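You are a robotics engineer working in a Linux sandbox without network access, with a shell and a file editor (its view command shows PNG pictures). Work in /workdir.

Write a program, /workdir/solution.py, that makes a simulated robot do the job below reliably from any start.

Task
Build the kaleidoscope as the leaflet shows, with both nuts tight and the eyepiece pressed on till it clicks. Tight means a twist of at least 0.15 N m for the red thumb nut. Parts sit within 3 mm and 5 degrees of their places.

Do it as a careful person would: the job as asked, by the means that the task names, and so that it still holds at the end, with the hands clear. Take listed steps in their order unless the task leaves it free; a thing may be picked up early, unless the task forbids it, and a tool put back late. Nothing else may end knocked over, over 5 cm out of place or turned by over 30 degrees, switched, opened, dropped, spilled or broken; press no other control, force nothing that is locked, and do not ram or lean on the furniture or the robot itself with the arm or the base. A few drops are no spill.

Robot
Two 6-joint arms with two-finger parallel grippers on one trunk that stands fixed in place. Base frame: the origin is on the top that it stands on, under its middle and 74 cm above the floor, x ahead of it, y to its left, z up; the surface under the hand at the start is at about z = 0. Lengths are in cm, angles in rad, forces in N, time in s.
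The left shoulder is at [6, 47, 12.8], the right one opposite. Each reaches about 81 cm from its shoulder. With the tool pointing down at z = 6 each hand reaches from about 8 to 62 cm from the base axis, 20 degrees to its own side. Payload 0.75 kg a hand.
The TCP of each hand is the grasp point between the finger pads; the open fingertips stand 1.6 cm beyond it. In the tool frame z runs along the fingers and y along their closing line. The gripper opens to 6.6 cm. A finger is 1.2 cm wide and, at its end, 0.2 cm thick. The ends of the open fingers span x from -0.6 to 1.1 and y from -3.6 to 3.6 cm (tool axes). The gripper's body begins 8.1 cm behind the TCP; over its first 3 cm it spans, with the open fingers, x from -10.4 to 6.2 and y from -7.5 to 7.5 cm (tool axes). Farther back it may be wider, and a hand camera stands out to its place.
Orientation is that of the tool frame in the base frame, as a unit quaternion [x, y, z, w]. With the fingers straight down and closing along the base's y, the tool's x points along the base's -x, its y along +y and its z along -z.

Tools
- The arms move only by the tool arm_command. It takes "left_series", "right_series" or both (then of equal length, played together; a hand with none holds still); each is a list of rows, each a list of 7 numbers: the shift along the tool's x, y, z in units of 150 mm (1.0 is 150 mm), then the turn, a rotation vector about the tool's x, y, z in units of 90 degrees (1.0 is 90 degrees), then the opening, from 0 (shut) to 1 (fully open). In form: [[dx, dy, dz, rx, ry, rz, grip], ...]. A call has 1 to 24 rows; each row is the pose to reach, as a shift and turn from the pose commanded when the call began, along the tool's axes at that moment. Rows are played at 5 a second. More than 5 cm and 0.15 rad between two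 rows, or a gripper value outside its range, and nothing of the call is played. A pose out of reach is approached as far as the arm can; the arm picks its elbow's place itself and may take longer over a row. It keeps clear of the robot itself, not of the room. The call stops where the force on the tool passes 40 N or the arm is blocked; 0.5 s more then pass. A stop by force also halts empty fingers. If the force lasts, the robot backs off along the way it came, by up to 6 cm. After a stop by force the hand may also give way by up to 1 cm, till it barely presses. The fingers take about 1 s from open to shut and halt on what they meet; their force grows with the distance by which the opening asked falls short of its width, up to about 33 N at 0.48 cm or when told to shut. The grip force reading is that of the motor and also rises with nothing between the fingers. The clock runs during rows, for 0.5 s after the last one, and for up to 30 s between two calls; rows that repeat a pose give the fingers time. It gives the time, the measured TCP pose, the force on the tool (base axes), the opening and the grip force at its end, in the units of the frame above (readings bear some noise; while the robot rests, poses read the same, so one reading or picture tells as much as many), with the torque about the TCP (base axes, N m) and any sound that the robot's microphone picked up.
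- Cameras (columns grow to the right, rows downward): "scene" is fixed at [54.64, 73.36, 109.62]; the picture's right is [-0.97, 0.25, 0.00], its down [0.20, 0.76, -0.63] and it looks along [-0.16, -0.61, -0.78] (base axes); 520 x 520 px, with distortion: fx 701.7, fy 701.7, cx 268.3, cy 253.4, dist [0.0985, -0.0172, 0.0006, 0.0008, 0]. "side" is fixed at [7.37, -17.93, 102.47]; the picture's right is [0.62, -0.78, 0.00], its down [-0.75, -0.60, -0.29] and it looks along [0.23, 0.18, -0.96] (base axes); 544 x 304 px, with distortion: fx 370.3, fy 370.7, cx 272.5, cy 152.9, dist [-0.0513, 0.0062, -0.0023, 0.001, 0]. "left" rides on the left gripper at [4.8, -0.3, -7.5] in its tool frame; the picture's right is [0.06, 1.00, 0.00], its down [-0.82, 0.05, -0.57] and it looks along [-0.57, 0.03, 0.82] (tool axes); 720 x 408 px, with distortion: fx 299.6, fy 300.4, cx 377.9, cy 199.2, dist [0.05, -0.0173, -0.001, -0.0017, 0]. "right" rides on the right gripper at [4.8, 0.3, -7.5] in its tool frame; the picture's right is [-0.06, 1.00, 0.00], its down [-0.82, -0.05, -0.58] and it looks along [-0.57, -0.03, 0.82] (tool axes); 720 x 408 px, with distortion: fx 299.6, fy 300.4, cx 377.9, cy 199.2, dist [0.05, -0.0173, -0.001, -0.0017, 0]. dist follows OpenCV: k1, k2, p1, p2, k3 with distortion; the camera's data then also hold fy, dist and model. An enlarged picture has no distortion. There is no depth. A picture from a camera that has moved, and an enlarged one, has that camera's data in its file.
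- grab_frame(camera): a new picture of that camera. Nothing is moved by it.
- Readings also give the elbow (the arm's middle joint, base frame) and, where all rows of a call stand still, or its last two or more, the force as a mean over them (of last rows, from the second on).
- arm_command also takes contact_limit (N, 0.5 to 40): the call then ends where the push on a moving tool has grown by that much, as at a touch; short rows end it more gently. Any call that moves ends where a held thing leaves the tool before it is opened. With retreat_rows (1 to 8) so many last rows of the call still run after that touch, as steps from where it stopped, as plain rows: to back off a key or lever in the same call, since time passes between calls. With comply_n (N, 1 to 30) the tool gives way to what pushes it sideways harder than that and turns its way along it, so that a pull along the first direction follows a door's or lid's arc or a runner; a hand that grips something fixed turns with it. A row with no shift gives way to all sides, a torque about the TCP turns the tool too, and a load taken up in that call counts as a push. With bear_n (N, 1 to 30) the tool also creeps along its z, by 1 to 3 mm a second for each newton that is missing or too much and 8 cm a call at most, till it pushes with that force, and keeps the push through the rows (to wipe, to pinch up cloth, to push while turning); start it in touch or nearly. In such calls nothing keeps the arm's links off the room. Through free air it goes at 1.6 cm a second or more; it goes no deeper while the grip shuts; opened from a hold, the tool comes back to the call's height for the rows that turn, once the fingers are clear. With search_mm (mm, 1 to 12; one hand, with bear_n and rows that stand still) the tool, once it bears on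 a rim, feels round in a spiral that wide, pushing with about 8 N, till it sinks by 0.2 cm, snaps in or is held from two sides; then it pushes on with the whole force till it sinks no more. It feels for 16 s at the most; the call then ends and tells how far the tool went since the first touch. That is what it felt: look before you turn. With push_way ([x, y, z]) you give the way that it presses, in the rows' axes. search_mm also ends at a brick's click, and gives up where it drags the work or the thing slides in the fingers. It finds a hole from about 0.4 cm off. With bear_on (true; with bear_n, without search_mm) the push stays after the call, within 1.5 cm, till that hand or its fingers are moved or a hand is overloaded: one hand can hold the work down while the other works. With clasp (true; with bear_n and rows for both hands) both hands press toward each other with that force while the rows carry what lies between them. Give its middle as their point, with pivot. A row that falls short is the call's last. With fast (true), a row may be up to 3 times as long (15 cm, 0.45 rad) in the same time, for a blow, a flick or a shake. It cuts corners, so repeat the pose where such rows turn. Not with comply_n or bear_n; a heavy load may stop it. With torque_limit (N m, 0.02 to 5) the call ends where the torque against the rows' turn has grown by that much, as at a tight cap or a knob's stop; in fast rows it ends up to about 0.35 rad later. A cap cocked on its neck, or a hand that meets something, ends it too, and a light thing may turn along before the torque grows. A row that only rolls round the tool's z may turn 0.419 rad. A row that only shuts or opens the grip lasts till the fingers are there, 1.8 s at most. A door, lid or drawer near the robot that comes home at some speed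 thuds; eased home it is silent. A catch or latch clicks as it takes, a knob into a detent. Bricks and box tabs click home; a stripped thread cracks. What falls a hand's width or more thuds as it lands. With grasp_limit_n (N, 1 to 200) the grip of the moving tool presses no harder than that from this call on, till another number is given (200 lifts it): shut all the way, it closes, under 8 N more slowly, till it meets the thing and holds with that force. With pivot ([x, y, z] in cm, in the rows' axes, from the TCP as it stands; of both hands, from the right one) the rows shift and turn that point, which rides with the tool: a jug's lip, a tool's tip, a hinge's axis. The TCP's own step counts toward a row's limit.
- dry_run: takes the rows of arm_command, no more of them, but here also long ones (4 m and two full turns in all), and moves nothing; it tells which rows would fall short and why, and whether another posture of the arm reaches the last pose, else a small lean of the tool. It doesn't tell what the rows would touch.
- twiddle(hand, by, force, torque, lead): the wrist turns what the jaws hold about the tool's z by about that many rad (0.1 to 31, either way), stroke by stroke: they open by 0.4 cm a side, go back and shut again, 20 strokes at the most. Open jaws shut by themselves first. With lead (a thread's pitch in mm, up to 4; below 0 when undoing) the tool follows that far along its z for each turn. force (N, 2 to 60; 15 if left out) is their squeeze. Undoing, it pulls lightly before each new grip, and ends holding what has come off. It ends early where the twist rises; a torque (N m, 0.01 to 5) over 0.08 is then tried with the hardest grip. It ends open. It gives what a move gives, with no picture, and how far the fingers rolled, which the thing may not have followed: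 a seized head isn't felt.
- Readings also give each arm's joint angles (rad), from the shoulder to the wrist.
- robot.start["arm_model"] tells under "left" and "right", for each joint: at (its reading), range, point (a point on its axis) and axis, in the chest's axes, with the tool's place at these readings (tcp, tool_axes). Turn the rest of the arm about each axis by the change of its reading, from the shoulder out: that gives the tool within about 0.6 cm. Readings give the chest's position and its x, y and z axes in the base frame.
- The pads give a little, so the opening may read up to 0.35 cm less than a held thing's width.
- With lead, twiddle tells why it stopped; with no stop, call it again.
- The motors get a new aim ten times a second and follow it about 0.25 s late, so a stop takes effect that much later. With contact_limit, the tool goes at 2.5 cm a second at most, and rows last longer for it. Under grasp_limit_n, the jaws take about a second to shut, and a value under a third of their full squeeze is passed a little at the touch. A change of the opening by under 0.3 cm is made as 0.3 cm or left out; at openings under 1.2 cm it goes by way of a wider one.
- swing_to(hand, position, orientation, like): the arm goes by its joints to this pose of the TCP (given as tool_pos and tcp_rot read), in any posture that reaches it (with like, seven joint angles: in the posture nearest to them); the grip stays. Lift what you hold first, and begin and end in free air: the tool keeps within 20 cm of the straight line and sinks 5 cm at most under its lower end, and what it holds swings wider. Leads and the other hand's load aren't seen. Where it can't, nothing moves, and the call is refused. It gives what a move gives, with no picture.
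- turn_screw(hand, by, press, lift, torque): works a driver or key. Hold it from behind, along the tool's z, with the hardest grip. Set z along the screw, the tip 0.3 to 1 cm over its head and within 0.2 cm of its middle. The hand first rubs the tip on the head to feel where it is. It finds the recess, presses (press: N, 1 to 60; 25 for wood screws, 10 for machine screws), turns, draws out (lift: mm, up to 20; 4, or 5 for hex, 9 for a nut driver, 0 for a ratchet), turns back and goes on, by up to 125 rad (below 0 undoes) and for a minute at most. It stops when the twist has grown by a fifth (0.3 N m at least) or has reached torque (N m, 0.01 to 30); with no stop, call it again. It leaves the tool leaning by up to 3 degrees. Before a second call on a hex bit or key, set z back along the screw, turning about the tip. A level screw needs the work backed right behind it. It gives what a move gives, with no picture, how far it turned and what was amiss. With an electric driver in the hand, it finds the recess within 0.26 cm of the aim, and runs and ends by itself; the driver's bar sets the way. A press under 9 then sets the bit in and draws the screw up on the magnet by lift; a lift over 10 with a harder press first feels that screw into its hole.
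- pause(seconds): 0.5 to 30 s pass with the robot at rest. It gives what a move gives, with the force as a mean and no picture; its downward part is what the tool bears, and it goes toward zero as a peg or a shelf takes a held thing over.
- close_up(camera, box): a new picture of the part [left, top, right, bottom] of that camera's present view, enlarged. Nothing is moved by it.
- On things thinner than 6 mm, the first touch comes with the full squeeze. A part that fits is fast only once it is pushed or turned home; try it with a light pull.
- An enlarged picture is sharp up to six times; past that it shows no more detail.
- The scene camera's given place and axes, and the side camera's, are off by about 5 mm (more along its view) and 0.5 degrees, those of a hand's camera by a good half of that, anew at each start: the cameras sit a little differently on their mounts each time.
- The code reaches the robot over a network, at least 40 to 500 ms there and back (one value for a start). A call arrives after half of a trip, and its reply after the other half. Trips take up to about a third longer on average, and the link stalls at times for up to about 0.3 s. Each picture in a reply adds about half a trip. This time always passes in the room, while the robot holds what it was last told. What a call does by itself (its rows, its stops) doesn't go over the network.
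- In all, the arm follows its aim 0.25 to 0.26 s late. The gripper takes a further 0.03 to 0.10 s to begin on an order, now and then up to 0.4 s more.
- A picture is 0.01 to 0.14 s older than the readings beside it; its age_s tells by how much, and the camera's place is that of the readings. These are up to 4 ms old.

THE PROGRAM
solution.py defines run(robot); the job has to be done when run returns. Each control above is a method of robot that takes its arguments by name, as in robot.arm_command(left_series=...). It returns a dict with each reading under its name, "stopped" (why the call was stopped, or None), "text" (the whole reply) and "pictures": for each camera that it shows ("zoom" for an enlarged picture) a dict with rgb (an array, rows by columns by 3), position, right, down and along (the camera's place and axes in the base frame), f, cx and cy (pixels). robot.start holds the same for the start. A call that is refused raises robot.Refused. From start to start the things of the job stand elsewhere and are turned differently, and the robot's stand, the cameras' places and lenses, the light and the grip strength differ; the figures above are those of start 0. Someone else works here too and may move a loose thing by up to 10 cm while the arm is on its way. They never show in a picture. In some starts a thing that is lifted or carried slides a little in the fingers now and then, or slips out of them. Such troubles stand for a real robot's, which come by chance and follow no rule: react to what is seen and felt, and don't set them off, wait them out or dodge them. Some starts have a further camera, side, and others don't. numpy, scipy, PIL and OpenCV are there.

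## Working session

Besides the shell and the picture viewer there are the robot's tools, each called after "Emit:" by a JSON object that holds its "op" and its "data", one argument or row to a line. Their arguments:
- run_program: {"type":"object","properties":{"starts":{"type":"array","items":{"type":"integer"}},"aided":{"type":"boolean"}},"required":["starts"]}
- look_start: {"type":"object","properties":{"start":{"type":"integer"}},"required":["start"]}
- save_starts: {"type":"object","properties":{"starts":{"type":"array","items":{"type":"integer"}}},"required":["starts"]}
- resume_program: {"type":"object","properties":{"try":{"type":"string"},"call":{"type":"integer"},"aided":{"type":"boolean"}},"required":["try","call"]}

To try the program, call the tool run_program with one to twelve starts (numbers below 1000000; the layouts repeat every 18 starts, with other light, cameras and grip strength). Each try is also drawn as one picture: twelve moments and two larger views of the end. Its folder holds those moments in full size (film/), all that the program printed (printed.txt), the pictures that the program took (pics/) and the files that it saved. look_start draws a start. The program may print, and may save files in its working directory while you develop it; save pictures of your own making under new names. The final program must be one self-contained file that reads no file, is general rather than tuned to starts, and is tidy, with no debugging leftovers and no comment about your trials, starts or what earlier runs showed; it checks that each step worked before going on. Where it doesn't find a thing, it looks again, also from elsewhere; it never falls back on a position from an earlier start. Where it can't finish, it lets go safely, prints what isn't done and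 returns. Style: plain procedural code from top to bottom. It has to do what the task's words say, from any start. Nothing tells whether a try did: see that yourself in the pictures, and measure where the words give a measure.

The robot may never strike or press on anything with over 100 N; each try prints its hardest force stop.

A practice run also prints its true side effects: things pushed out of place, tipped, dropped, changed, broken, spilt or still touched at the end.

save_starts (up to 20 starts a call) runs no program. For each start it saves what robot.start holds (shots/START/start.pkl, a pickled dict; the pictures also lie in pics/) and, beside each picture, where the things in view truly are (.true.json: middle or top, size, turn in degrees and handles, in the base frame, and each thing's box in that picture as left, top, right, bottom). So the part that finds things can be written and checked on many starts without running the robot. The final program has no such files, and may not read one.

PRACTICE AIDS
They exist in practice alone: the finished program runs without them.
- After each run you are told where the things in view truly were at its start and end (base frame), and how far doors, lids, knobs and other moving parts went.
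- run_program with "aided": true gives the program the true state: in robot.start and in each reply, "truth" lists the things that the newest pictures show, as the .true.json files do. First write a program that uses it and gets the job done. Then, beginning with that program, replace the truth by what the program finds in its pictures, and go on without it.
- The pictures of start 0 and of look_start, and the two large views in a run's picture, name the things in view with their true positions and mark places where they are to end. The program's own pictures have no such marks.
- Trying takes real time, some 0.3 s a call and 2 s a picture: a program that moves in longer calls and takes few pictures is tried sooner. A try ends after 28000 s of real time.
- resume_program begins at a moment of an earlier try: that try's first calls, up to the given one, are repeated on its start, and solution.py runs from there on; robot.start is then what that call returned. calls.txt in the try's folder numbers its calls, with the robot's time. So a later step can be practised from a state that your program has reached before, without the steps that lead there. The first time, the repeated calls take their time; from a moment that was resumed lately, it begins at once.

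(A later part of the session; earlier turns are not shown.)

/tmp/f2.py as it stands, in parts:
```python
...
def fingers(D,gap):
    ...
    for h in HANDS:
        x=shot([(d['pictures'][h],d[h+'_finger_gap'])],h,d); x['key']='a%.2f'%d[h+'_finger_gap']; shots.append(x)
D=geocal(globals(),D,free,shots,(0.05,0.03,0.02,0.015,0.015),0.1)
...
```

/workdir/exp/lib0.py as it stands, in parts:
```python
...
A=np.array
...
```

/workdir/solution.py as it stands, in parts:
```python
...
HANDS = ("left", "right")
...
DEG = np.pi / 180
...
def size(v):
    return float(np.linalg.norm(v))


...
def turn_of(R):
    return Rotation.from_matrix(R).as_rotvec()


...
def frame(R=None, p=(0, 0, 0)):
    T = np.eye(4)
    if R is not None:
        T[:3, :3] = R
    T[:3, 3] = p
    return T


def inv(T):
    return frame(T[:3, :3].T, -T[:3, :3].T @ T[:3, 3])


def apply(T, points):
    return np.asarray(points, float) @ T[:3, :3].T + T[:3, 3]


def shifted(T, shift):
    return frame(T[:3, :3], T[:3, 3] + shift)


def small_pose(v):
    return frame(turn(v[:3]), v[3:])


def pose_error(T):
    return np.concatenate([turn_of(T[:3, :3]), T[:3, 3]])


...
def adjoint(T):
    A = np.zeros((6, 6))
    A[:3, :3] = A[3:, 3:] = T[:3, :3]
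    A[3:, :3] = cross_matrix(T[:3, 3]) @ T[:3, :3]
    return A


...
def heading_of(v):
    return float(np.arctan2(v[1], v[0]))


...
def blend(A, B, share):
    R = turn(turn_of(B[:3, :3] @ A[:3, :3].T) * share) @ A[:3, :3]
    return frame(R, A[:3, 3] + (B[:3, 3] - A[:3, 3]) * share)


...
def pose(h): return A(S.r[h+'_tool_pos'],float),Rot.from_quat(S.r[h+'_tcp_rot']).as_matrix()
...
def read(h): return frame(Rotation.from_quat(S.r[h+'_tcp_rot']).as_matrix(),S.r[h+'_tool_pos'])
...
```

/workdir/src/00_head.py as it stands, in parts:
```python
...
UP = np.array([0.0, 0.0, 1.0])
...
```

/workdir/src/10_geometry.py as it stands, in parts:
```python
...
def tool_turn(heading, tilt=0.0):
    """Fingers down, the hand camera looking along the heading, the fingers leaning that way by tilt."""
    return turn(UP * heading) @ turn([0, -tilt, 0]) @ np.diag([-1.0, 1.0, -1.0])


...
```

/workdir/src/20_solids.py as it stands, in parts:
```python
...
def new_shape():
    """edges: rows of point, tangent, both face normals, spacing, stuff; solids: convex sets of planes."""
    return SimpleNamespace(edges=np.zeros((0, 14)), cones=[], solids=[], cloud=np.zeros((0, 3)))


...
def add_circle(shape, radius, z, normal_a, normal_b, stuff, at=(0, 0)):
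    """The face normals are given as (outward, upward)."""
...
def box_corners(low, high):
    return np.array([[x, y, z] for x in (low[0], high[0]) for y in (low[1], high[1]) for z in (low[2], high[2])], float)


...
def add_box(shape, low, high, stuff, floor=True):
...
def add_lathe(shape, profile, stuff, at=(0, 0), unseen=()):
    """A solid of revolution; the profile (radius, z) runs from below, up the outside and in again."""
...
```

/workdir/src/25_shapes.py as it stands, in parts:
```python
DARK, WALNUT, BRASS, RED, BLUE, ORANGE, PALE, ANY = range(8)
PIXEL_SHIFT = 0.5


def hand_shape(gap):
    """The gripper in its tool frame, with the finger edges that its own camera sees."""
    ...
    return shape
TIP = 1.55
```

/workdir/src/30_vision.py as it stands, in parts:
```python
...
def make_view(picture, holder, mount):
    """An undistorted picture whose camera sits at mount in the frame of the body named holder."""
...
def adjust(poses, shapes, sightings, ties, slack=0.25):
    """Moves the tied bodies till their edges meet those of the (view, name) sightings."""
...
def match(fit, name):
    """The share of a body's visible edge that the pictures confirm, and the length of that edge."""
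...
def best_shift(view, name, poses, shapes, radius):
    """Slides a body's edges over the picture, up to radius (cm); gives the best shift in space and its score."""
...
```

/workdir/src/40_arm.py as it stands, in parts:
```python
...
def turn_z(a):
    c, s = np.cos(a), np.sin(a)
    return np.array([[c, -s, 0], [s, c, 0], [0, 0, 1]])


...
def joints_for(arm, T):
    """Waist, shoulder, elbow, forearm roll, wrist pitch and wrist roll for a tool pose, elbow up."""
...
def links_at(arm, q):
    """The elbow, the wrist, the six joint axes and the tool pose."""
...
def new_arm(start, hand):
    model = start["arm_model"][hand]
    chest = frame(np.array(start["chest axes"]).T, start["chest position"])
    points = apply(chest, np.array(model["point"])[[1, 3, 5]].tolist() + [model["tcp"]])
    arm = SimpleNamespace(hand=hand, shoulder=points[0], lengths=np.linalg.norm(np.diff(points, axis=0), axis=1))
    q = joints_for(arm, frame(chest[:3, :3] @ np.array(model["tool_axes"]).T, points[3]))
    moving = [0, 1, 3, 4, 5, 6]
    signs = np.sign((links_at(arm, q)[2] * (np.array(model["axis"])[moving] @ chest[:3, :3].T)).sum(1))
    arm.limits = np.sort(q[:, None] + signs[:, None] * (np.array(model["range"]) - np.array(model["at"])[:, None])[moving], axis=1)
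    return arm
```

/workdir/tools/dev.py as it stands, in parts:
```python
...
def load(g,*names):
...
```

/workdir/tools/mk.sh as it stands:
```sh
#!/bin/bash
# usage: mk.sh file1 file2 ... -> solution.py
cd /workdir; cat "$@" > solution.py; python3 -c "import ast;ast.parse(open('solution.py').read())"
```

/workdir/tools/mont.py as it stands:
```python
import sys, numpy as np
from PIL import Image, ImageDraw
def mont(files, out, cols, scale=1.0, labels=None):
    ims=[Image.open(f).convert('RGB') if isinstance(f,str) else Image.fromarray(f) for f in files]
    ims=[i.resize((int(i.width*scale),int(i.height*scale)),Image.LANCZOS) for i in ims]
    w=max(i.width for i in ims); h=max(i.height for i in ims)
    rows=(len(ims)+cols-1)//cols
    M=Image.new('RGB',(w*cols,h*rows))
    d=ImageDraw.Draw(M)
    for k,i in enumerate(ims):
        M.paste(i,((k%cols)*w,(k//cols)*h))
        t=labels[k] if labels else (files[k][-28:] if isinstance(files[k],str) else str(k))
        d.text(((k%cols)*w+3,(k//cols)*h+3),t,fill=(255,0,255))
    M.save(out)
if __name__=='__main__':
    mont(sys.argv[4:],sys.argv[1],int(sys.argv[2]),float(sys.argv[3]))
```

```bash
cd /workdir
cat >> src/40_arm.py <<'E'

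def joint_slopes(arm, q):
    """How the tool turns and shifts, in its own axes, with each joint."""
    elbow, wrist, axes, T = links_at(arm, q)
    pivots = np.array([arm.shoulder, arm.shoulder, elbow, wrist, wrist, wrist])
    return np.vstack([T[:3, :3].T @ axes.T, T[:3, :3].T @ np.cross(axes, T[:3, 3] - pivots).T])


def joint_loads(arm, q):
    """The torque (N m) that the arm's own weight puts on each joint."""
    elbow, wrist, axes, T = links_at(arm, q)
    pivots = np.array([arm.shoulder, arm.shoulder, elbow, wrist, wrist, wrist])
    weights = 0.01 * np.array([[7.8, 7.2, 7.8]] * 2 + [[0, 7.2, 7.8]] + [[0, 0, 7.8]] * 3)
    middles = np.array([(arm.shoulder + 2 * elbow) / 3, elbow + 0.55 * (wrist - elbow), apply(T, [-1, 0, -11])])
    levers = weights @ middles - weights.sum(1)[:, None] * pivots
    return axes[:, 1] * levers[:, 0] - axes[:, 0] * levers[:, 1]


def sag_and_play(arm, q):
    """Where each joint rests against its command, and how far friction lets it stay to either side of that."""
    loads = joint_loads(arm, q)
    sag = np.array([0, 0.33, 0, 0, -0.1, 0]) + np.array([0, 0.095, 0.118, 1.0, 1.3, 0]) * loads
    play = np.array([0.14, 0, 0, 0.12, 0.16, 0.13]) + np.array([0, 0.105, 0.085, 0, 0, 0]) * np.abs(loads)
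    return sag * DEG, play * DEG


def joint_errors(arm, q):
    return arm.errors[:6] + np.array([0, 0.01, 0.18, -0.4, -0.3, 0]) * DEG * joint_loads(arm, q)


def true_pose(arm, q):
    """Where the tool truly is at these joint readings."""
    return links_at(arm, q + joint_errors(arm, q))[3] @ small_pose(arm.errors[6:])


def readings_for(arm, T):
    q = joints_for(arm, T @ inv(small_pose(arm.errors[6:])))
    return q - joint_errors(arm, q)

E
cat > src/45_moves.py <<'E'

# ---------------------------------------------------------------- moving

def read_pose(reply, hand):
    return frame(Rotation.from_quat(reply[hand + "_tcp_rot"]).as_matrix(), reply[hand + "_tool_pos"])


def set_reading(job, hand, T):
    arm = job.arms[hand]
    arm.joints = joints_for(arm, T)
    job.poses[hand] = true_pose(arm, arm.joints)
    if arm.load:
        job.poses[arm.load] = job.poses[hand] @ arm.load_pose


def take_readings(job, reply):
    for hand, arm in job.arms.items():
        set_reading(job, hand, read_pose(reply, hand))
        if reply[hand + "_finger_gap"] != arm.gap:
            arm.gap = reply[hand + "_finger_gap"]
            job.shapes[hand] = hand_shape(arm.gap)
    return reply


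def send(job, hand, commands, **options):
    """Plays these commanded poses, and keeps track of the pose that is commanded afterwards."""
    arm = job.arms[hand]
    steps = [pose_error(inv(arm.command) @ T) for T in commands]
    rows = [[*(step[3:] / 15).tolist(), *(step[:3] / (np.pi / 2)).tolist(), arm.opening / FULL_GAP] for step in steps]
    reply = take_readings(job, job.robot.arm_command(**{hand + "_series": rows}, **options))
    if reply["stopped"]:
        corners = [arm.command] + commands
        line = [blend(A, B, share) for A, B in zip(corners, commands) for share in np.linspace(0, 1, 30)]
        arm.command = min(line, key=lambda T: size(T[:3, 3] - reply[hand + "_tool_pos"]))
    else:
        arm.command = commands[-1]
    return reply


def follow(job, hand, path, **options):
    """Takes the joints along a path of readings. Each command leads its joint by the sag and the play."""
    arm = job.arms[hand]
    sag, play = sag_and_play(arm, arm.joints)
    lead = joints_for(arm, arm.command) - arm.joints + sag
    commands, before = [arm.command], arm.joints
    for q in path:
        sag, play = sag_and_play(arm, q)
        way = np.sign(q - before)
        engaged = (lead * way > 0.6 * play) & (lead * way < 2 * play + 0.3 * DEG)
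        lead = np.where(np.abs(q - before) < 0.04 * DEG, np.clip(lead, -play, play), np.where(engaged & (len(path) == 1), lead, way * play))
        for aim in ([before, q] if len(commands) == 1 and len(path) > 1 else [q]):
            goal, last = links_at(arm, aim - sag + lead)[3], commands[-1]
            step = pose_error(inv(last) @ goal)
            count = int(max(size(step[3:]) / 4.8, size(step[:3]) / 0.145)) + 1
            commands += [blend(last, goal, (k + 1) / count) for k in range(count)]
        before = q
    for first in range(1, len(commands), 24):
        reply = send(job, hand, commands[first:first + 24], **options)
        if reply["stopped"]:
            break
    return reply


def straight(arm, A, B, stride):
    step = pose_error(inv(A) @ B)
    count = int(max(size(step[3:]) / stride, size(step[:3]) / (0.04 * stride))) + 1
    return [readings_for(arm, blend(A, B, (k + 1) / count)) for k in range(count)]


def glide(job, hand, goal, stride=1.5, **options):
    return follow(job, hand, straight(job.arms[hand], job.poses[hand], goal, stride), **options)


def settle(job, hand, goal, within=0.07, point=(0, 0, 0)):
    """Corrects the tool till this point of it is where the goal pose wants it."""
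    for _ in range(6):
        if size(apply(job.poses[hand], point) - apply(goal, point)) < within and size(turn_of(goal[:3, :3].T @ job.poses[hand][:3, :3])) < DEG:
            return True
        glide(job, hand, goal)
    return False


def set_opening(job, hand, opening, **options):
    arm = job.arms[hand]
    arm.opening = float(np.clip(opening, 0, FULL_GAP))
    return send(job, hand, [arm.command], **options)


def swing(job, hand, goal):
    """Goes to a pose by the joints; this also makes the commanded pose known again."""
    arm = job.arms[hand]
    q = readings_for(arm, goal)
    command = links_at(arm, q - sag_and_play(arm, q)[0])[3]
    take_readings(job, job.robot.swing_to(hand=hand, position=command[:3, 3].tolist(),
                                          orientation=Rotation.from_matrix(command[:3, :3]).as_quat().tolist()))
    arm.command = command

E
cat > src/50_look.py <<'E'

# ---------------------------------------------------------------- pictures

def camera_pose(picture):
    u, _, vt = np.linalg.svd(np.stack([picture["right"], picture["down"], picture["along"]], 1))
    return frame(u @ vt, picture["position"])


def view_of(job, camera, picture):
    if camera in HANDS:
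        set_reading(job, camera, camera_pose(picture) @ inv(job.arms[camera].read_mount))
    return make_view(picture, camera, job.mounts[camera])


def full_view(job, camera):
    return view_of(job, camera, job.robot.grab_frame(camera=camera)["pictures"][camera])


def raw_pixels(job, camera, points):
    """Where points lie in a camera's own, distorted picture."""
    lens = job.robot.start["pictures"][camera]
    in_camera = apply(inv(job.poses[camera] @ job.mounts[camera]), points)
    rays = np.clip(in_camera[:, :2] / np.maximum(in_camera[:, 2:], 0.1), -1.3, 1.3)
    k1, k2 = lens.get("dist", (0, 0))[:2]
    square = (rays ** 2).sum(1, keepdims=True)
    return rays * (1 + k1 * square + k2 * square ** 2) * lens["f"] + [lens["cx"], lens["cy"]]


def close_view(job, camera, points, margin=1.0):
    """An enlarged picture that holds these points, with a margin (cm) round them."""
    limit = np.array(job.robot.start["pictures"][camera]["rgb"].shape[1::-1])
    pixels = np.clip(raw_pixels(job, camera, (np.asarray(points)[:, None] + box_corners([-margin] * 3, [margin] * 3)).reshape(-1, 3)), 0, limit)
    half = limit * np.clip((np.ptp(pixels, axis=0) / limit).max(), 1 / 6, 1) / 2
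    middle = np.clip((pixels.min(0) + pixels.max(0)) / 2, half, limit - half)
    box = np.concatenate([middle - half, middle + half]).round().astype(int).tolist()
    return view_of(job, camera, job.robot.close_up(camera=camera, box=box)["pictures"]["zoom"])


def looking_pose(job, hand, target, heading, elevation, distance, roll=0.0):
    """The tool pose from which the hand's camera has the target in the middle of its picture."""
    along = turn_z(heading) @ [np.cos(elevation), 0, -np.sin(elevation)]
    right = turn_z(heading) @ [0, 1, 0]
    R = np.stack([right, np.cross(along, right), along], 1) @ turn_z(roll)
    return frame(R, target - along * distance) @ inv(job.mounts[hand])


# ---------------------------------------------------------------- calibration

def fit_mount(job, hand):
    """Finds where the hand's camera truly sits, from the edges of its own fingers."""
    view = full_view(job, hand)
    view.holder, view.mount = "camera", np.eye(4)
    poses, shapes = {"camera": job.mounts[hand], hand: np.eye(4)}, {hand: job.shapes[hand]}
    ties = [tie("camera", None, job.mounts[hand], 0.35 * DEG, [0.2, 0.2, 0.4])]
    poses["camera"] = shifted(poses["camera"], -best_shift(view, hand, poses, shapes, 0.8)[0])
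    fit = adjust(poses, shapes, [(view, hand)], ties)
    if match(fit, hand)[0] > 0.5:
        job.mounts[hand] = fit.poses["camera"]
    return match(fit, hand)[0]


def calibration_slopes(job, hand, q):
    """How a sighting of the foot changes with both arms' errors and with the foot's pose."""
    arm, slopes, first = job.arms[hand], np.zeros((6, 30)), 12 * HANDS.index(hand)
    slopes[:, first:first + 12] = np.hstack([joint_slopes(arm, q), np.eye(6)])
    slopes[:, 24:] = -adjoint(inv(true_pose(arm, q)) @ job.poses["foot"])
    return slopes


def calibrate(job, records):
    """Fits the arms' errors and the foot's pose to sightings of it; gives the normal matrix and the misfits."""
    prior = np.array(([3 * DEG] * 6 + [0.3 * DEG] * 3 + [0.1] * 3) * 2 + [0.05 * DEG] * 2 + [1, 10, 10, 0.1]) ** -2.0
    misfits = np.zeros(len(records))
    for _ in range(5):
        foot = job.poses["foot"]
        level = frame(turn_z(heading_of(foot[:3, 0])), [*foot[:2, 3], BOARD_TOP])
        normal = np.diag(prior)
        right = -prior * np.concatenate([job.arms[hand].errors for hand in HANDS] + [pose_error(inv(level) @ foot)])
        for k, (hand, q, hand_in_foot, weight) in enumerate(records):
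            slopes = calibration_slopes(job, hand, q)
            error = pose_error(inv(true_pose(job.arms[hand], q)) @ foot @ hand_in_foot)
            misfits[k] = np.sqrt(error @ weight @ error)
            normal += slopes.T @ weight @ slopes
            right += slopes.T @ weight @ error
        step = np.linalg.solve(normal, right)
        job.arms["left"].errors += step[:12]
        job.arms["right"].errors += step[12:24]
        job.poses["foot"] = foot @ small_pose(step[24:])
    for hand, arm in job.arms.items():
        job.poses[hand] = true_pose(arm, arm.joints)
    return normal, misfits

E
python3 - <<'E'
s=open('/workdir/src/25_shapes.py').read()
s=s.replace("TIP = 1.55\n","").replace("PIXEL_SHIFT = 0.5\n","PIXEL_SHIFT = 0.25\nTIP, FULL_GAP, BOARD_TOP = 1.55, 6.61, 1.0\n")
s+='''

def foot_shape():
    shape = new_shape()
    add_box(shape, [-9.8, -6.5, 0], [9.8, 6.5, 2.32], WALNUT)
    add_circle(shape, 1.96, 2.32, [0, 1], [-1, 0], WALNUT, (0.2, 0))
    add_lathe(shape, [(0.29, 2.32), (0.29, 8.96), (0.19, 9.06), (0, 9.06)], BRASS, (-4.02, 0), unseen=(1,))
    add_lathe(shape, [(1.6, 2.32), (1.6, 2.73), (1.09, 3.03), (1.09, 8.55)], BRASS, (6.8, 0))
    add_box(shape, [2.81, -1.385, 8.55], [8.27, 1.385, 8.92], BRASS)
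    add_box(shape, [6.227, -0.573, 8.92], [7.373, 0.573, 10.12], BRASS, floor=False)
    add_lathe(shape, [(0.3, 10.12), (0.3, 11.19), (0.2, 11.29), (0, 11.29)], BRASS, (6.8, 0), unseen=(1,))
    return shape

'''
open('/workdir/src/25_shapes.py','w').write(s)
E
cat /tmp/f2.py | head -40; python3 -c "
import pickle
s=pickle.load(open('/workdir/shots/13/start.pkl','rb')); p=s['pictures']['left']; print({k:v for k,v in p.items() if k!='rgb'})"
```

```text
from dev import *
from geocal import geocal
load(globals(),'00','10','20','30')
PIXEL_SHIFT=0.5
def likeness(c,s): return 1/(1+np.exp(np.clip((c.mean(-1)-80)/12,-30,30)))
L=pickle.load(open('runs/005_start5/log.pkl','rb'))
def tool(rd,h): return frame(Rotation.from_quat(rd[h+'_tcp_rot']).as_matrix(),rd[h+'_tool_pos'])
D=dict(xa=0.9,xb=-0.12,yc=0.13,sn=0.2,sf=0.42,si=0.112,so=0.38,y0=0.0,zt=1.6,vx=0.25,vz=-0.1,snO=0.2)
def fingers(D,gap):
    d=SimpleNamespace(**D); s=new_shape()
    for sg in(-1,1):
        def P(x,y,z): return np.array([x,sg*(gap/2+d.y0+y),z])
        inner=[0,-sg,-d.si]; near=[1,0,d.sn]; far=[-1,0,d.sf]; outer=[0,sg,d.so]
        add_line(s,P(d.xa,0,d.zt),P(d.xb,0,d.zt),inner,UP,0)
        add_line(s,P(d.xa,0,d.zt),P(d.xa,d.yc,d.zt),near,UP,0)
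        l=3.5
        add_line(s,P(d.xa,d.yc,d.zt),P(d.xa+d.snO*l,d.yc+d.so*l,d.zt-l),near,outer,0)
        l=4.5
        add_line(s,P(d.xb,0,d.zt),P(d.xb-d.sf*l,d.si*l,d.zt-l),far,inner,0)
        l=3
        add_line(s,P(d.xa,0,d.zt),P(d.xa+d.sn*l,d.si*l,d.zt-l),near,inner,0)
    return s
shots=[]
def shot(pics,h,rd):
    m=inv(tool(rd,h))@cam_of(pics[0][0])
    names=['f%d'%k for k in range(len(pics))]; gaps=[g for _,g in pics]
    poses={'cam':m,**{n:np.eye(4) for n in names}}
    build=lambda D:{n:fingers(D,g) for n,g in zip(names,gaps)}
    si=[(make_view(p,'cam',np.eye(4)),n) for (p,_),n in zip(pics,names)]
    ties=[tie('cam',None,m,0.35*DEG,[.2,.2,.4])]
    sh,sc=best_shift(*si[-1],poses,build(D),0.8); poses['cam']=shifted(m,-sh)
    fit=adjust(poses,build(D),si,ties,0.25)
    return dict(poses=fit.poses,sightings=si,ties=ties,build=build,m=m)
shots.append(shot([(L[i]['pic'],L[i]['read']['left_finger_gap']) for i in range(21,27)],'left',L[21]['read']))
free=['xa','xb','yc','sn','sf','si','so','y0','snO']
D=geocal(globals(),D,free,shots,(0.1,0.05,0.03,0.02,0.015),0.1)
for s in range(18):
    d=pickle.load(open(f'shots/{s}/start.pkl','rb'))
    for h in HANDS:
        x=shot([(d['pictures'][h],d[h+'_finger_gap'])],h,d); x['key']='a%.2f'%d[h+'_finger_gap']; shots.append(x)
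{'position': array([22.95,  7.82, 35.04]), 'right': array([-0.055 ,  0.9983,  0.0152]), 'down': array([0.8219, 0.0366, 0.5685]), 'along': array([ 0.567 ,  0.0438, -0.8226]), 'f': 299.6, 'cx': 377.9, 'cy': 199.2, 'fy': 300.4, 'dist': array([ 0.05  , -0.0173, -0.001 , -0.0017,  0.    ]), 'model': 'radial', 'age_s': 0.111}
```

```bash
cd /workdir; cat > tools/lay.py <<'E'
import json,glob,sys
ab={'kaleidoscope foot':'foot','round mirror':'mir','black spacer':'spa','blue glass wheel':'blue','orange glass wheel':'ora','wooden arm':'arm','brass tube':'tube','mirror prism':'pri','red thumb nut':'nut','black eyepiece':'eye','kaleidoscope board':'board'}
def things(s):
    T={}
    for f in sorted(glob.glob(f'/workdir/shots/{s}/pics/*.true.json')):
        for t in json.load(open(f))['things']: T[(t['name'],tuple(t['centre']))]=t
    return list(T.values())
if __name__=='__main__':
  for s in (map(int,sys.argv[1:]) if sys.argv[1:] else range(18)):
    o=[]
    for n in ab:
        for t in things(s):
            if t['name']==n: o.append('%s %.0f,%.0f%s%s'%(ab[n],*t['centre'][:2],'/%.0f'%t['yaw'] if ab[n] in('foot','arm') else '','T%d'%t['tilt'] if t['tilt'] else ''))
    print(s,' '.join(o))
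E
python3 tools/lay.py
```

```text
0 foot 34,-7/-75 mir 28,19 spa 29,28 blue 39,16 ora 22,-28 arm 47,-16/-91 tube 54,-29 pri 48,5 nut 22,26T90 nut 41,-22 eye 48,15 board 48,-3
1 foot 36,-4/-90 mir 22,-5T28 spa 29,23 blue 38,15 ora 30,-23 arm 34,-33/4 tube 47,-24 pri 48,4 nut 20,-13T90 nut 21,17T90 eye 48,16 board 48,-4
2 foot 36,-4/-91 mir 21,14T22 spa 30,16 blue 42,15 ora 26,-30 arm 47,-17/-91 tube 38,-25 pri 47,4 nut 29,10 nut 20,9T90 eye 23,23 board 47,-4
3 foot 36,-10/-90 mir 24,19 spa 25,14 blue 39,9 ora 30,-29 arm 47,-18/92 tube 36,-39 pri 48,-2 nut 27,8 nut 44,-34 eye 32,19 board 48,-10
4 foot 36,1/-90 mir 28,16 spa 25,29 blue 38,20 ora 30,-26 arm 47,-12/-90 tube 47,-2 pri 48,9 nut 20,-1T90 nut 21,16T90 eye 56,30 board 48,1
5 foot 31,1/-90 mir 28,29 spa 16,12 blue 39,25 ora 18,-20 arm 42,-12/-90 tube 32,-41T93 pri 42,9 nut 41,1 nut 18,4 eye 22,22 board 42,1
6 foot 30,-4/-90 mir 36,25 spa 18,16 blue 32,15 ora 21,-26 arm 41,-17/-90 tube 46,-34 pri 41,4 nut 32,-29 nut 33,-17 eye 47,23 board 41,-4
7 foot 30,-6/116 mir 49,9 spa 47,21 blue 37,13 ora 31,-30 arm 47,-17/-90 tube 50,-46T93 pri 47,4 nut 37,24 nut 25,11 eye 27,25 board 47,-4
8 foot 36,-9/-90 mir 28,-23 spa 30,22 blue 38,10 ora 30,-39 arm 47,-22/-90 tube 44,-51T93 pri 48,-1 nut 40,21 nut 39,-26 eye 48,16 board 48,-9
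9 foot 31,1/-90 mir 19,12 spa 15,28T90 blue 34,20 ora 23,-27 arm 42,-12/-90 tube 35,-21 pri 42,9 nut 16,2T90 nut 16,-3T27 eye 41,30 board 42,1
10 foot 28,-1/-87 mir 38,2 spa 40,13 blue 30,18 ora 17,-26 arm 40,-13/-87 tube 44,-26 pri 39,8 nut 41,18 nut 32,-28 eye 43,28 board 40,-0
11 foot 30,0/-88 mir 17,12 spa 28,29 blue 29,18 ora 21,-25 arm 41,-12/-88 tube 46,-29 pri 41,9 nut 17,1 nut 17,18 eye 43,30 board 41,1
12 foot 30,-1/-89 mir 41,-1 spa 47,29 blue 32,18 ora 16,-24T9 arm 41,-14/-89 tube 44,-27 pri 42,7 nut 42,25 nut 43,14 eye 23,25 board 42,-1
13 foot 31,1/-90 mir 43,-0 spa 18,14 blue 34,20 ora 25,-18 arm 42,-12/-90 tube 24,-40T93 pri 42,9 nut 20,-7 nut 15,8T90 eye 43,30 board 42,1
14 foot 36,-5/-89 mir 24,8 spa 28,24 blue 44,13 ora 24,-24 arm 47,-18/-89 tube 53,-33 pri 47,3 nut 25,-10 nut 39,-24 eye 44,25 board 47,-5
15 foot 30,0/-92 mir 42,-0 spa 18,11 blue 29,19 ora 20,-27 arm 31,-17/-98 tube 34,-41T93 pri 42,8 nut 17,-12 nut 43,-25 eye 35,29 board 42,0
16 foot 31,-4/-90 mir 17,18T32 spa 44,14 blue 34,15 ora 22,-29 arm 42,-17/-90 tube 42,-32 pri 42,4 nut 16,-14T21 nut 31,-19 eye 48,24 board 42,-4
17 foot 31,1/-90 mir 16,3T24 spa 26,32 blue 34,20 ora 21,-17 arm 42,-12/-90 tube 33,-28 pri 42,9 nut 33,-18 nut 18,11 eye 49,30 board 42,1
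```

```bash
cd /workdir; head -5 runs/008_start13/calls.txt | cut -c1-200; tail -6 runs/008_start13/calls.txt | cut -c1-200; ls runs/008_start13 runs/008_start13/pics runs/008_start13/film
cat > exp/h1.py <<'E'

import pickle, time, os
def likeness(c,s): return np.ones(c.shape[:-1])
class Count:
    def __init__(s,r,n=0): s.r=r; s.n=n; s.start=r.start; s.Refused=r.Refused; s.truth=r.start.get('truth'); s.log=[]
    def __getattr__(s,k):
        f=getattr(s.r,k)
        def g(**kw):
            s.n+=1; r=f(**kw); s.last=r
            if r.get('truth'): s.truth=r['truth']
            return r
        return g
def new_job(robot):
    robot=Count(robot); start=robot.start
    job=SimpleNamespace(robot=robot,arms={h:new_arm(start,h) for h in HANDS},poses={},shapes={},mounts={},pics=[])
    for h,arm in job.arms.items():
        arm.errors=np.zeros(12); arm.load=None; arm.gap=None; arm.opening=FULL_GAP; arm.command=read_pose(start,h)
        arm.read_mount=inv(read_pose(start,h))@camera_pose(start['pictures'][h]); job.mounts[h]=arm.read_mount
    for c in start['pictures']:
        if c not in HANDS: job.poses[c]=camera_pose(start['pictures'][c]); job.mounts[c]=np.eye(4)
    take_readings(job,start); job.truth0=start.get('truth'); job.shapes['foot']=foot_shape()
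    return job
def checkpoint(job,tag):
    d=dict(job.__dict__); r=d.pop('robot'); d['pics']=[]; pickle.dump((d,r.n,r.start),open(f'cp_{tag}.pkl','wb')); print('checkpoint',tag,'call',r.n)
def restore(robot,path):
    d,n,start=pickle.load(open(path,'rb')); r=Count(robot,n); r.start=start
    return SimpleNamespace(robot=r,**d)
def snap(job,view,tag):
    job.pics.append(dict(view=SimpleNamespace(**{**view.__dict__,'image':np.clip(view.image+.5,0,255).astype(np.uint8)}),poses=dict(job.poses),tag=tag,gaps={h:a.gap for h,a in job.arms.items()},truth=job.robot.truth))
    cv2.imwrite('p%02d_%s.jpg'%(len(job.pics),tag),np.clip(view.image,0,255).astype(np.uint8)[...,::-1]); return view
def dump(job): pickle.dump(job.pics,open('pics.pkl','wb'))
def tr(job,name,near=None,now=False):
    if now:
        job.robot.grab_frame(camera='scene'); L=list(job.robot.truth)
        if not any(t['name']==name for t in L): job.robot.grab_frame(camera='side'); L=list(job.robot.truth)
    else: L=job.truth0
    L=[t for t in L if t['name']==name]
    if near is not None: L.sort(key=lambda t:size(np.array(t['centre'])-near))
    return L[0] if L else None
def show(job,name,near=None,tag=''):
    t=tr(job,name,near,True); print('   truth',tag,name,t and (t['centre'],t['yaw'],t['tilt'],t['foot_top_z']))
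def out_heading(job,h,p): return heading_of(np.asarray(p)-job.arms[h].shoulder)
def travel(job,h,goal,z=24):
    arm=job.arms[h]; A=job.poses[h]
    if A[2,3]<z-1: glide(job,h,shifted(A,UP*(z-A[2,3])),3)
    B=shifted(goal,UP*max(0,z-goal[2,3])); q0,q1=arm.joints,readings_for(arm,B)
    n=int(np.abs((q1-q0)*[13,13,13,8,8,8]).max())+1
    follow(job,h,[q0+(q1-q0)*(k+1)/n for k in range(n)])
    if goal[2,3]<z: glide(job,h,goal,3)
def park(job,h):
    sg=1 if h=='left' else -1
    travel(job,h,frame(tool_turn(-0.5*sg),[25,35*sg,28]))
def see(job,h,name,views,turn_by=3*DEG,shift_by=2.,radius=3.):
    poses=dict(job.poses)
    if radius: poses[name]=shifted(poses[name],best_shift(views[0],name,poses,job.shapes,radius)[0])
    ties=[tie(name,None,poses[name],turn_by,shift_by)]; si=[(v,name) for v in views]
    fit=adjust(poses,job.shapes,si,ties,0.7 if radius>1 else .2)
    return adjust(fit.poses,job.shapes,si,ties,0.15)
def calib(job):
    t=tr(job,'kaleidoscope foot'); F=frame(turn_z(t['yaw']*DEG),[*t['centre'][:2],1.0]); job.poses['foot']=F
    for h,sg in (('left',1),('right',-1)):
        swing(job,h,frame(tool_turn(-0.5*sg),[25,35*sg,28])); print('mount',h,fit_mount(job,h),pose_error(inv(job.arms[h].read_mount)@job.mounts[h]).round(3))
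    records=[]; rng=np.random.default_rng(0)
    for h in HANDS:
        arm=job.arms[h]; C=[]
        while len(C)<80:
            T=looking_pose(job,h,apply(job.poses['foot'],[0,0,4]),rng.uniform(-2.6,2.6),rng.uniform(20,75)*DEG,rng.uniform(24,32),rng.normal(0,.25)); q=joints_for(arm,T); p=T[:3,3]
            if p[2]<18 or p[0]>38 or p[0]<14 or q[2]<.5 or not .4<q[4]<2.0 or abs(q[3])>1.5 or abs(q[5])>2.6: continue
            if any((lambda x:x[0]>42 and x[2]<31)(apply(T,o)) for o in([-11,0,-12],[6,0,-8])): continue
            C.append(q)
        for k in range(7):
            cov=np.linalg.inv(calibrate(job,records)[0]); R=np.diag([.12*DEG]*3+[.04]*3)**2
            gain=[np.linalg.slogdet(R+(lambda H:H@cov@H.T)(calibration_slopes(job,h,q)))[1]-0.5*np.abs(q-arm.joints).max() for q in C]
            q=C.pop(int(np.argmax(gain))); travel(job,h,links_at(arm,q)[3],0)
            v=close_view(job,h,apply(job.poses['foot'],job.shapes['foot'].cloud[::20]),2.5 if k<2 else 1)
            fit=see(job,h,'foot',[v],radius=3.5 if k<2 else 1.2); Tf=inv(fit.poses['foot'])@job.poses[h]; Ad=adjoint(inv(Tf))
            W=np.linalg.inv(Ad@fit.covariance@Ad.T*2+R); records.append((h,arm.joints,Tf,W))
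        park(job,h)
    N,mis=calibrate(job,records); print('misfits',mis.round(1)); print('foot',pose_error(inv(F)@job.poses['foot']).round(3))
    for h in HANDS: e=job.arms[h].errors; print(h,(e[:9]/DEG).round(2),e[9:].round(2))
    job.bias=job.poses['foot']@inv(F)
def err(job,h,goal):
    e=pose_error(inv(goal)@job.poses[h]); return 'err mm %s deg %s'%((goal[:3,:3]@e[3:]*10).round(1),(e[:3]/DEG).round(1))
def forces(job,h):
    r=job.robot.last; return 'F %s T %s gap %s grip %s stop %s'%(r.get(h+'_contact_force'),r.get(h+'_ft_torque'),r.get(h+'_finger_gap'),r.get(h+'_gripper_force'),r['stopped'])
def extra(r): return [l for l in r['text'].split('\n') if not l.startswith(('left_','right_','chest','t:'))]
def pick(job,h,name,point,tilt=0,heading=None,depth=TIP,xoff=0.35,opening=FULL_GAP,**kw):
    """point: where the fingertips end"""
    arm=job.arms[h]; R=tool_turn(out_heading(job,h,point) if heading is None else heading,tilt)
    G=frame(R,point-R@[xoff,0,depth]); set_opening(job,h,opening)
    travel(job,h,G@frame(None,[0,0,-5])); snap(job,full_view(job,h),name+'_above'); glide(job,h,G); print(name,'arrive',err(job,h,G)); n=job.robot.n
    ok=settle(job,h,G); print(name,'settle',ok,job.robot.n-n,err(job,h,G)); set_opening(job,h,0,**kw); print(name,'shut',err(job,h,G),forces(job,h))
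    G=job.poses[h]; glide(job,h,shifted(G,UP*5)); print(name,'lifted',forces(job,h)); snap(job,close_view(job,h,[apply(job.poses[h],[0,0,1.5])],2.5),name+'_held')
    return G
E
cat > exp/e6.py <<'E'
def run(robot):
    job=new_job(robot); t0=time.time()
    calib(job); print('time',time.time()-t0); checkpoint(job,'cal')
    h='left'
    for name,zt,w in(('black spacer',0.7,3.5),('round mirror',0.9,5.5)):
        t=tr(job,name); P=apply(job.bias,[*t['centre'][:2],t['foot_top_z'][0]])
        G=pick(job,h,name[-6:],P+UP*zt,opening=w); show(job,name,tag='held'); print('  expect',apply(job.poses[h]@inv(G),P+UP*.9).round(2))
        rel=inv(G)@frame(None,P)
        x,ztop,zend=(-4.02,9.06,2.32) if 'spacer' in name else (0.2,2.32,1.7)
        D=apply(job.poses['foot'],[x,0,ztop]); R=tool_turn(heading_of(job.poses['foot'][:3,1]*np.sign(job.poses['foot'][0,1]))-0.0,0)
        goal=frame(R,D-R@rel[:3,3]); travel(job,h,shifted(goal,UP*1.5)); ok=settle(job,h,shifted(goal,UP*.5)); print('hover',ok,err(job,h,shifted(goal,UP*.5)))
        snap(job,full_view(job,h),'hover'); snap(job,close_view(job,h,[D],2),'hover'); show(job,name,tag='hover')
        for z in ([-.4,-1.5,-3.5,-5.5,zend-ztop+.2,zend-ztop-.3] if 'spacer' in name else [-.4,-.7,-1.0]):
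            g=shifted(goal,UP*z); glide(job,h,g,1.); print(z,err(job,h,g),forces(job,h))
        set_opening(job,h,job.arms[h].gap+.8); glide(job,h,shifted(goal,UP*8)); show(job,name,tag='end'); snap(job,full_view(job,h),'end')
    checkpoint(job,'mirror'); dump(job)
E
cat > tools/x.sh <<'E'
#!/bin/bash
cd /workdir; tools/mk.sh src/00* src/10* src/20* src/25* src/30* src/40* src/45* src/50* exp/h1.py "$@"
E
chmod +x tools/x.sh; tools/x.sh exp/e6.py
```

```text
1 1.7 s swing_to
2 3.4 s swing_to
3 4.4 s arm_command
4 5.3 s arm_command
5 6.3 s arm_command
57 88.9 s pause
58 89.1 s grab_frame
59 89.5 s dry_run
60 95.5 s arm_command
61 96.5 s arm_command
62 97.4 s arm_command
runs/008_start13:
calls.txt
film
film.png
mv.pkl
pics
printed.txt
solution.py

runs/008_start13/film:
00_0s.png
01_5s.png
02_17s.png
03_23s.png
04_28s.png
05_34s.png
06_45s.png
07_50s.png
08_66s.png
09_73s.png
10_96s.png
11_98s.png

runs/008_start13/pics:
000_left.json
000_left.png
000_right.json
000_right.png
000_scene.json
000_scene.png
000_side.json
000_side.png
070_left.json
070_left.png
```

Emit:
{"op": "run_program", "data": {
  "starts": [11],
  "aided": true
}}

```text
start 11: the program ran to its end; ended at 158 s after 111 calls; force stops 3, the hardest at 54 N; side effects: none; picture: runs/009_start11/film.png
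truly, at the start (base frame, cm): kaleidoscope foot middle [29.9, 0.5, 6.8], turned -88.0 degrees; round mirror middle [17.1, 11.9, 2.0], turned 17.0 degrees; black spacer middle [27.9, 29.1, 1.9], turned 65.0 degrees; blue glass wheel middle [29.2, 18.1, 2.0], turned 85.0 degrees; orange glass wheel middle [21.2, -25.2, 2.0], turned -61.0 degrees; wooden arm middle [41.3, -12.2, 1.7], turned -88.0 degrees; brass tube middle [45.8, -28.7, 6.4], turned -15.0 degrees; mirror prism middle [41.2, 8.8, 6.9], turned -88.0 degrees; red thumb nut middle [17.2, 1.3, 1.9], turned -165.0 degrees; red thumb nut middle [16.8, 17.5, 1.9], turned 168.0 degrees; black eyepiece middle [43.0, 30.1, 2.2], turned -22.0 degrees; kaleidoscope board middle [41.4, 0.8, 1.6], turned -88.0 degrees; kaleidoscope leaflet middle [56.1, 1.2, 14.3], turned -88.0 degrees; blue glass block middle [30.8, 37.7, 1.1], turned -100.0 degrees; white glass block middle [39.8, 38.3, 1.1], turned -105.0 degrees; blue glass block middle [22.5, 37.8, 1.1], turned 75.0 degrees
truly, at the end (base frame, cm): kaleidoscope foot middle [30.1, 0.0, 6.8], turned -88.0 degrees; round mirror middle [31.2, 0.8, 4.6], turned 88.0 degrees; black spacer middle [20.2, 7.3, 1.9], turned -169.0 degrees; blue glass wheel middle [29.2, 18.0, 2.0], turned 85.0 degrees; orange glass wheel middle [21.2, -25.2, 2.0], turned -61.0 degrees; wooden arm middle [41.3, -12.3, 1.7], turned -88.0 degrees; brass tube middle [45.9, -28.8, 6.4], turned -15.0 degrees; mirror prism middle [41.2, 8.7, 6.9], turned -88.0 degrees; red thumb nut middle [17.2, 1.3, 1.9], turned -165.0 degrees; red thumb nut middle [16.8, 17.5, 1.9], turned 168.0 degrees; black eyepiece middle [43.0, 30.1, 2.2], turned -22.0 degrees; kaleidoscope board middle [41.5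, 0.7, 1.6], turned -88.0 degrees; kaleidoscope leaflet middle [56.1, 1.1, 14.3], turned -88.0 degrees; blue glass block middle [30.8, 37.7, 1.1], turned -100.0 degrees; blue glass block middle [22.5, 37.8, 1.1], turned 75.0 degrees; white glass block middle [39.8, 38.3, 1.1], turned -105.0 degrees
held black spacer ([27.9, 29.3, 6.8], 65.0, 0, [5.9, 7.7])
  expect [28.37 28.89  6.99]
hover False err mm [ 0.8 -0.7 -0.5] deg [-0.1  0.2 -0.2]
   truth hover black spacer ([29.5, 4.2, 11.2], 107.0, 0, [10.3, 12.1])
-0.4 err mm [ 1.1 -1.5  8.4] deg [ 0.9 -0.5 -0. ] F [1.5, -2.0, 15.0] T [0.11, 0.26, -0.03] gap 1.64 grip 32.6 stop None
-1.5 err mm [ 1.8 -2.  18. ] deg [ 1.6 -1.1  0. ] F [-0.7, -0.1, 22.7] T [0.22, 0.29, -0.01] gap 1.66 grip 32.7 stop None
-3.5 err mm [ 3.3 -3.4 20. ] deg [ 2.1 -1.3  0.1] F [-0.9, 4.2, 24.9] T [0.25, 0.2, -0.02] gap 1.64 grip 32.8 stop None
-5.5 err mm [ 3.4 -2.9 40. ] deg [ 2.8 -1.7  0.1] F [-0.9, 1.6, 3.4] T [0.02, 0.02, -0.02] gap 1.6 grip 33.2 stop stopped in row 6 (left hand): the force on the tool passed its limit at 53 N (the readings are from after the stop); the commanded pose is now the measured one
-6.54 err mm [ 3.5 -2.8 50.7] deg [ 4.  -2.4 -0. ] F [-0.7, 2.1, 1.9] T [-0.08, -0.02, 0.03] gap 1.6 grip 33.2 stop stopped in row 7 (left hand): the force on the tool passed its limit at 54 N (the readings are from after the stop); the commanded pose is now the measured one
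-7.04 err mm [ 3.9 -2.5 56. ] deg [ 5.1 -3.1  0.2] F [-0.8, 1.2, 4.4] T [0.03, 0.03, -0.01] gap 1.58 grip 33.2 stop stopped in row 7 (left hand): the force on the tool passed its limit at 47 N (the readings are from after the stop); the commanded pose is now the measured one
   truth end black spacer ([29.1, 4.9, 20.7], 123.0, 43, [19.2, 22.2])
mirror arrive err mm [ 4.5 -4.   2.4] deg [-1.  -3.6  0.3]
mirror settle False 6 err mm [ 4.3 -1.7  0.9] deg [-1.1 -3.2  0.3]
mirror shut err mm [ 4.2 -2.4  1. ] deg [-1.  -3.1  0.4] F [-0.7, 4.7, -0.4] T [-0.12, 0.02, 0.02] gap 3.64 grip 33.4 stop None
mirror lifted F [0.2, 0.3, -3.5] T [-0.07, 0.03, 0.05] gap 3.64 grip 32.9 stop None
   truth held round mirror ([18.1, 12.1, 6.9], 17.0, 3, [5.9, 8.0])
  expect [17.97 11.76  7.09]
hover False err mm [ 7.6  2.4 23. ] deg [ 3.3 -2.4  1.1]
   truth hover round mirror ([31.0, 0.7, 7.1], 89.0, 4, [6.0, 8.2])
-0.4 err mm [ 8.4  2.1 31.1] deg [ 3.9 -2.7  1.4] F [-9.0, 23.1, 18.7] T [-0.96, 0.11, -0.48] gap 3.64 grip 32.4 stop None
-0.7 err mm [ 9.1  2.3 33. ] deg [ 4.  -2.7  1.5] F [-10.4, 25.8, 20.5] T [-1.09, 0.05, -0.56] gap 3.64 grip 33.0 stop None
-1.0 err mm [10.2  2.2 34.4] deg [ 4.1 -2.8  1.5] F [-10.5, 26.5, 21.8] T [-1.2, 0.16, -0.54] gap 3.64 grip 32.6 stop None
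   truth end round mirror ([31.2, 0.8, 4.6], 88.0, 0, [3.6, 5.5])
checkpoint mirror call 111
```

```bash
cd /workdir; head -16 runs/009_start11/printed.txt; ls runs/009_start11/*.jpg; ./py -c "
from dev import *
mont(sorted(glob.glob('runs/009_start11/p*.jpg'))[:9],'view/m1.png',3,0.66)"
```

```text
mount left 0.8963281674179118 [-0.     0.004 -0.004  0.137  0.207  0.72 ]
mount right 0.8791773385609714 [ 0.003 -0.006  0.005 -0.228  0.04   0.309]
misfits [2.1 1.1 1.7 2.2 1.9 1.2 1.6 1.2 2.  2.2 1.9 1.9 1.3 1. ]
foot [-0.001  0.    -0.009  0.288  0.247  0.235]
left [ 1.8  -0.25 -0.06 -4.3  -0.28  0.57 -0.1   0.04  0.01] [-0.02  0.04  0.02]
right [ 0.06  0.15 -0.75 -1.19  0.05 -3.14 -0.16  0.19 -0.03] [ 0.05 -0.05 -0.02]
time 73.00891017913818
checkpoint cal call 39
spacer arrive err mm [ 0.7 -1.2  2.4] deg [-0.2 -0.3 -0.1]
spacer settle False 6 err mm [-0.7  0.2 -0.9] deg [0.1 0.1 0.6]
spacer shut err mm [-0.8  0.2 -1. ] deg [0.1 0.2 0.6] F [0.1, 0.2, 3.2] T [-0.02, -0.08, 0.0] gap 1.64 grip 32.7 stop None
spacer lifted F [-0.4, 0.2, -3.0] T [-0.09, -0.12, 0.0] gap 1.64 grip 32.6 stop None
   truth held black spacer ([27.9, 29.3, 6.8], 65.0, 0, [5.9, 7.7])
  expect [28.37 28.89  6.99]
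hover False err mm [ 0.8 -0.7 -0.5] deg [-0.1  0.2 -0.2]
   truth hover black spacer ([29.5, 4.2, 11.2], 107.0, 0, [10.3, 12.1])
runs/009_start11/p01_spacer_above.jpg
runs/009_start11/p02_spacer_held.jpg
runs/009_start11/p03_hover.jpg
runs/009_start11/p04_hover.jpg
runs/009_start11/p05_end.jpg
runs/009_start11/p06_mirror_above.jpg
runs/009_start11/p07_mirror_held.jpg
runs/009_start11/p08_hover.jpg
runs/009_start11/p09_hover.jpg
runs/009_start11/p10_end.jpg
```

View /workdir/view/m1.png

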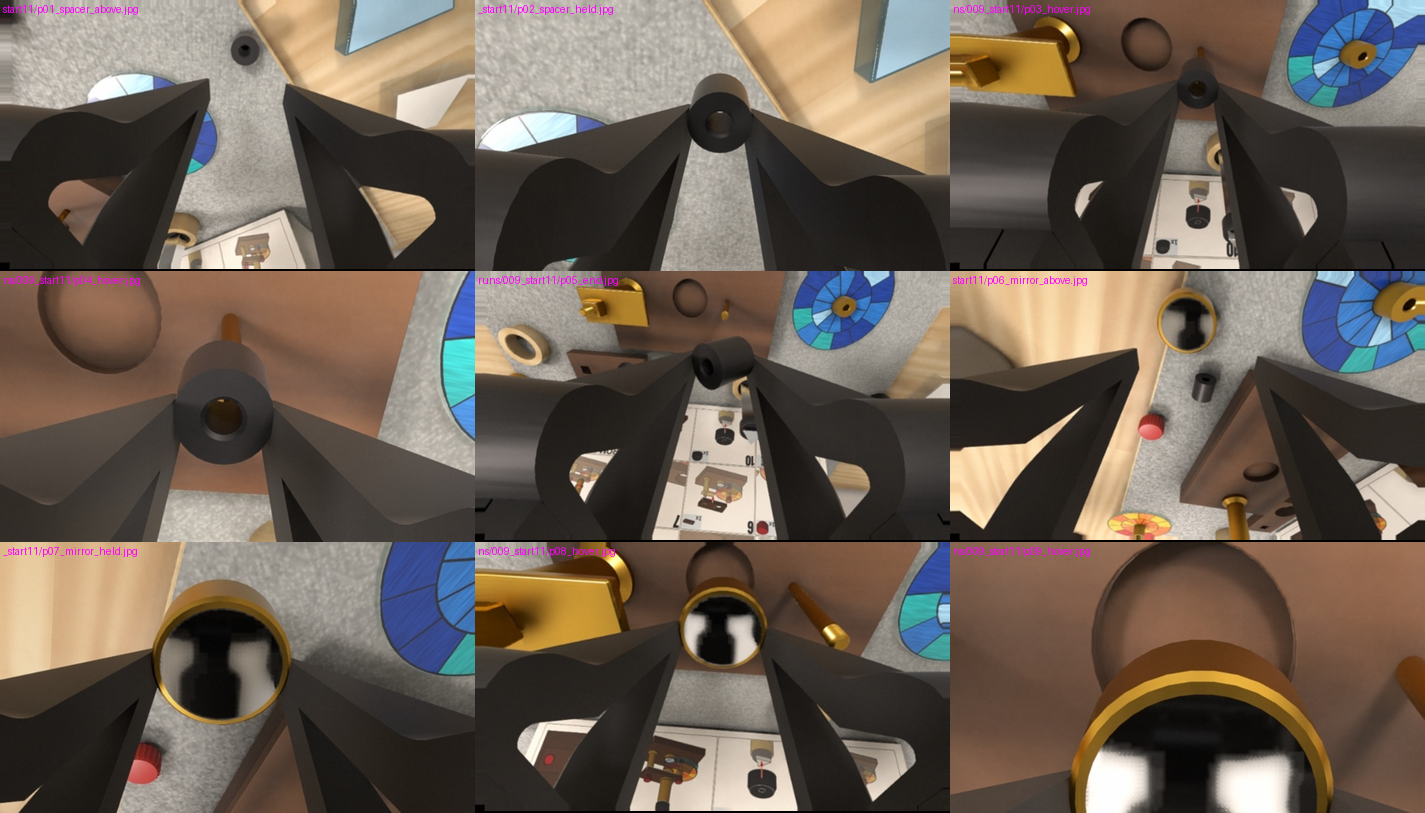

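```bash
cd /workdir; cat > exp/e7.py <<'E'
def run(robot):
    job=restore(robot,'/workdir/runs/009_start11/cp_cal.pkl'); np.set_printoptions(precision=2,suppress=True,linewidth=200,formatter={'float':lambda x:'%5.2f'%x})
    h='left'; arm=job.arms[h]; t0=time.time(); L=[]
    for p,hd,tilt in (([28,29,8],-0.7,0),([30,6,20],0,0),([20,15,8],-1,0),([40,22,10],-.6,.5)):
        G=frame(tool_turn(hd,tilt),p); travel(job,h,shifted(G,UP*4)); glide(job,h,G)
        for k in range(7):
            q=readings_for(arm,G); sag,play=sag_and_play(arm,q)
            print(err(job,h,G),'dq',(q-arm.joints)/DEG,'lead',(joints_for(arm,arm.command)-arm.joints+sag)/DEG)
            glide(job,h,G)
        print('play',play/DEG,time.time()-t0)
E
tools/x.sh exp/e7.py
```

```text
(no output)
```

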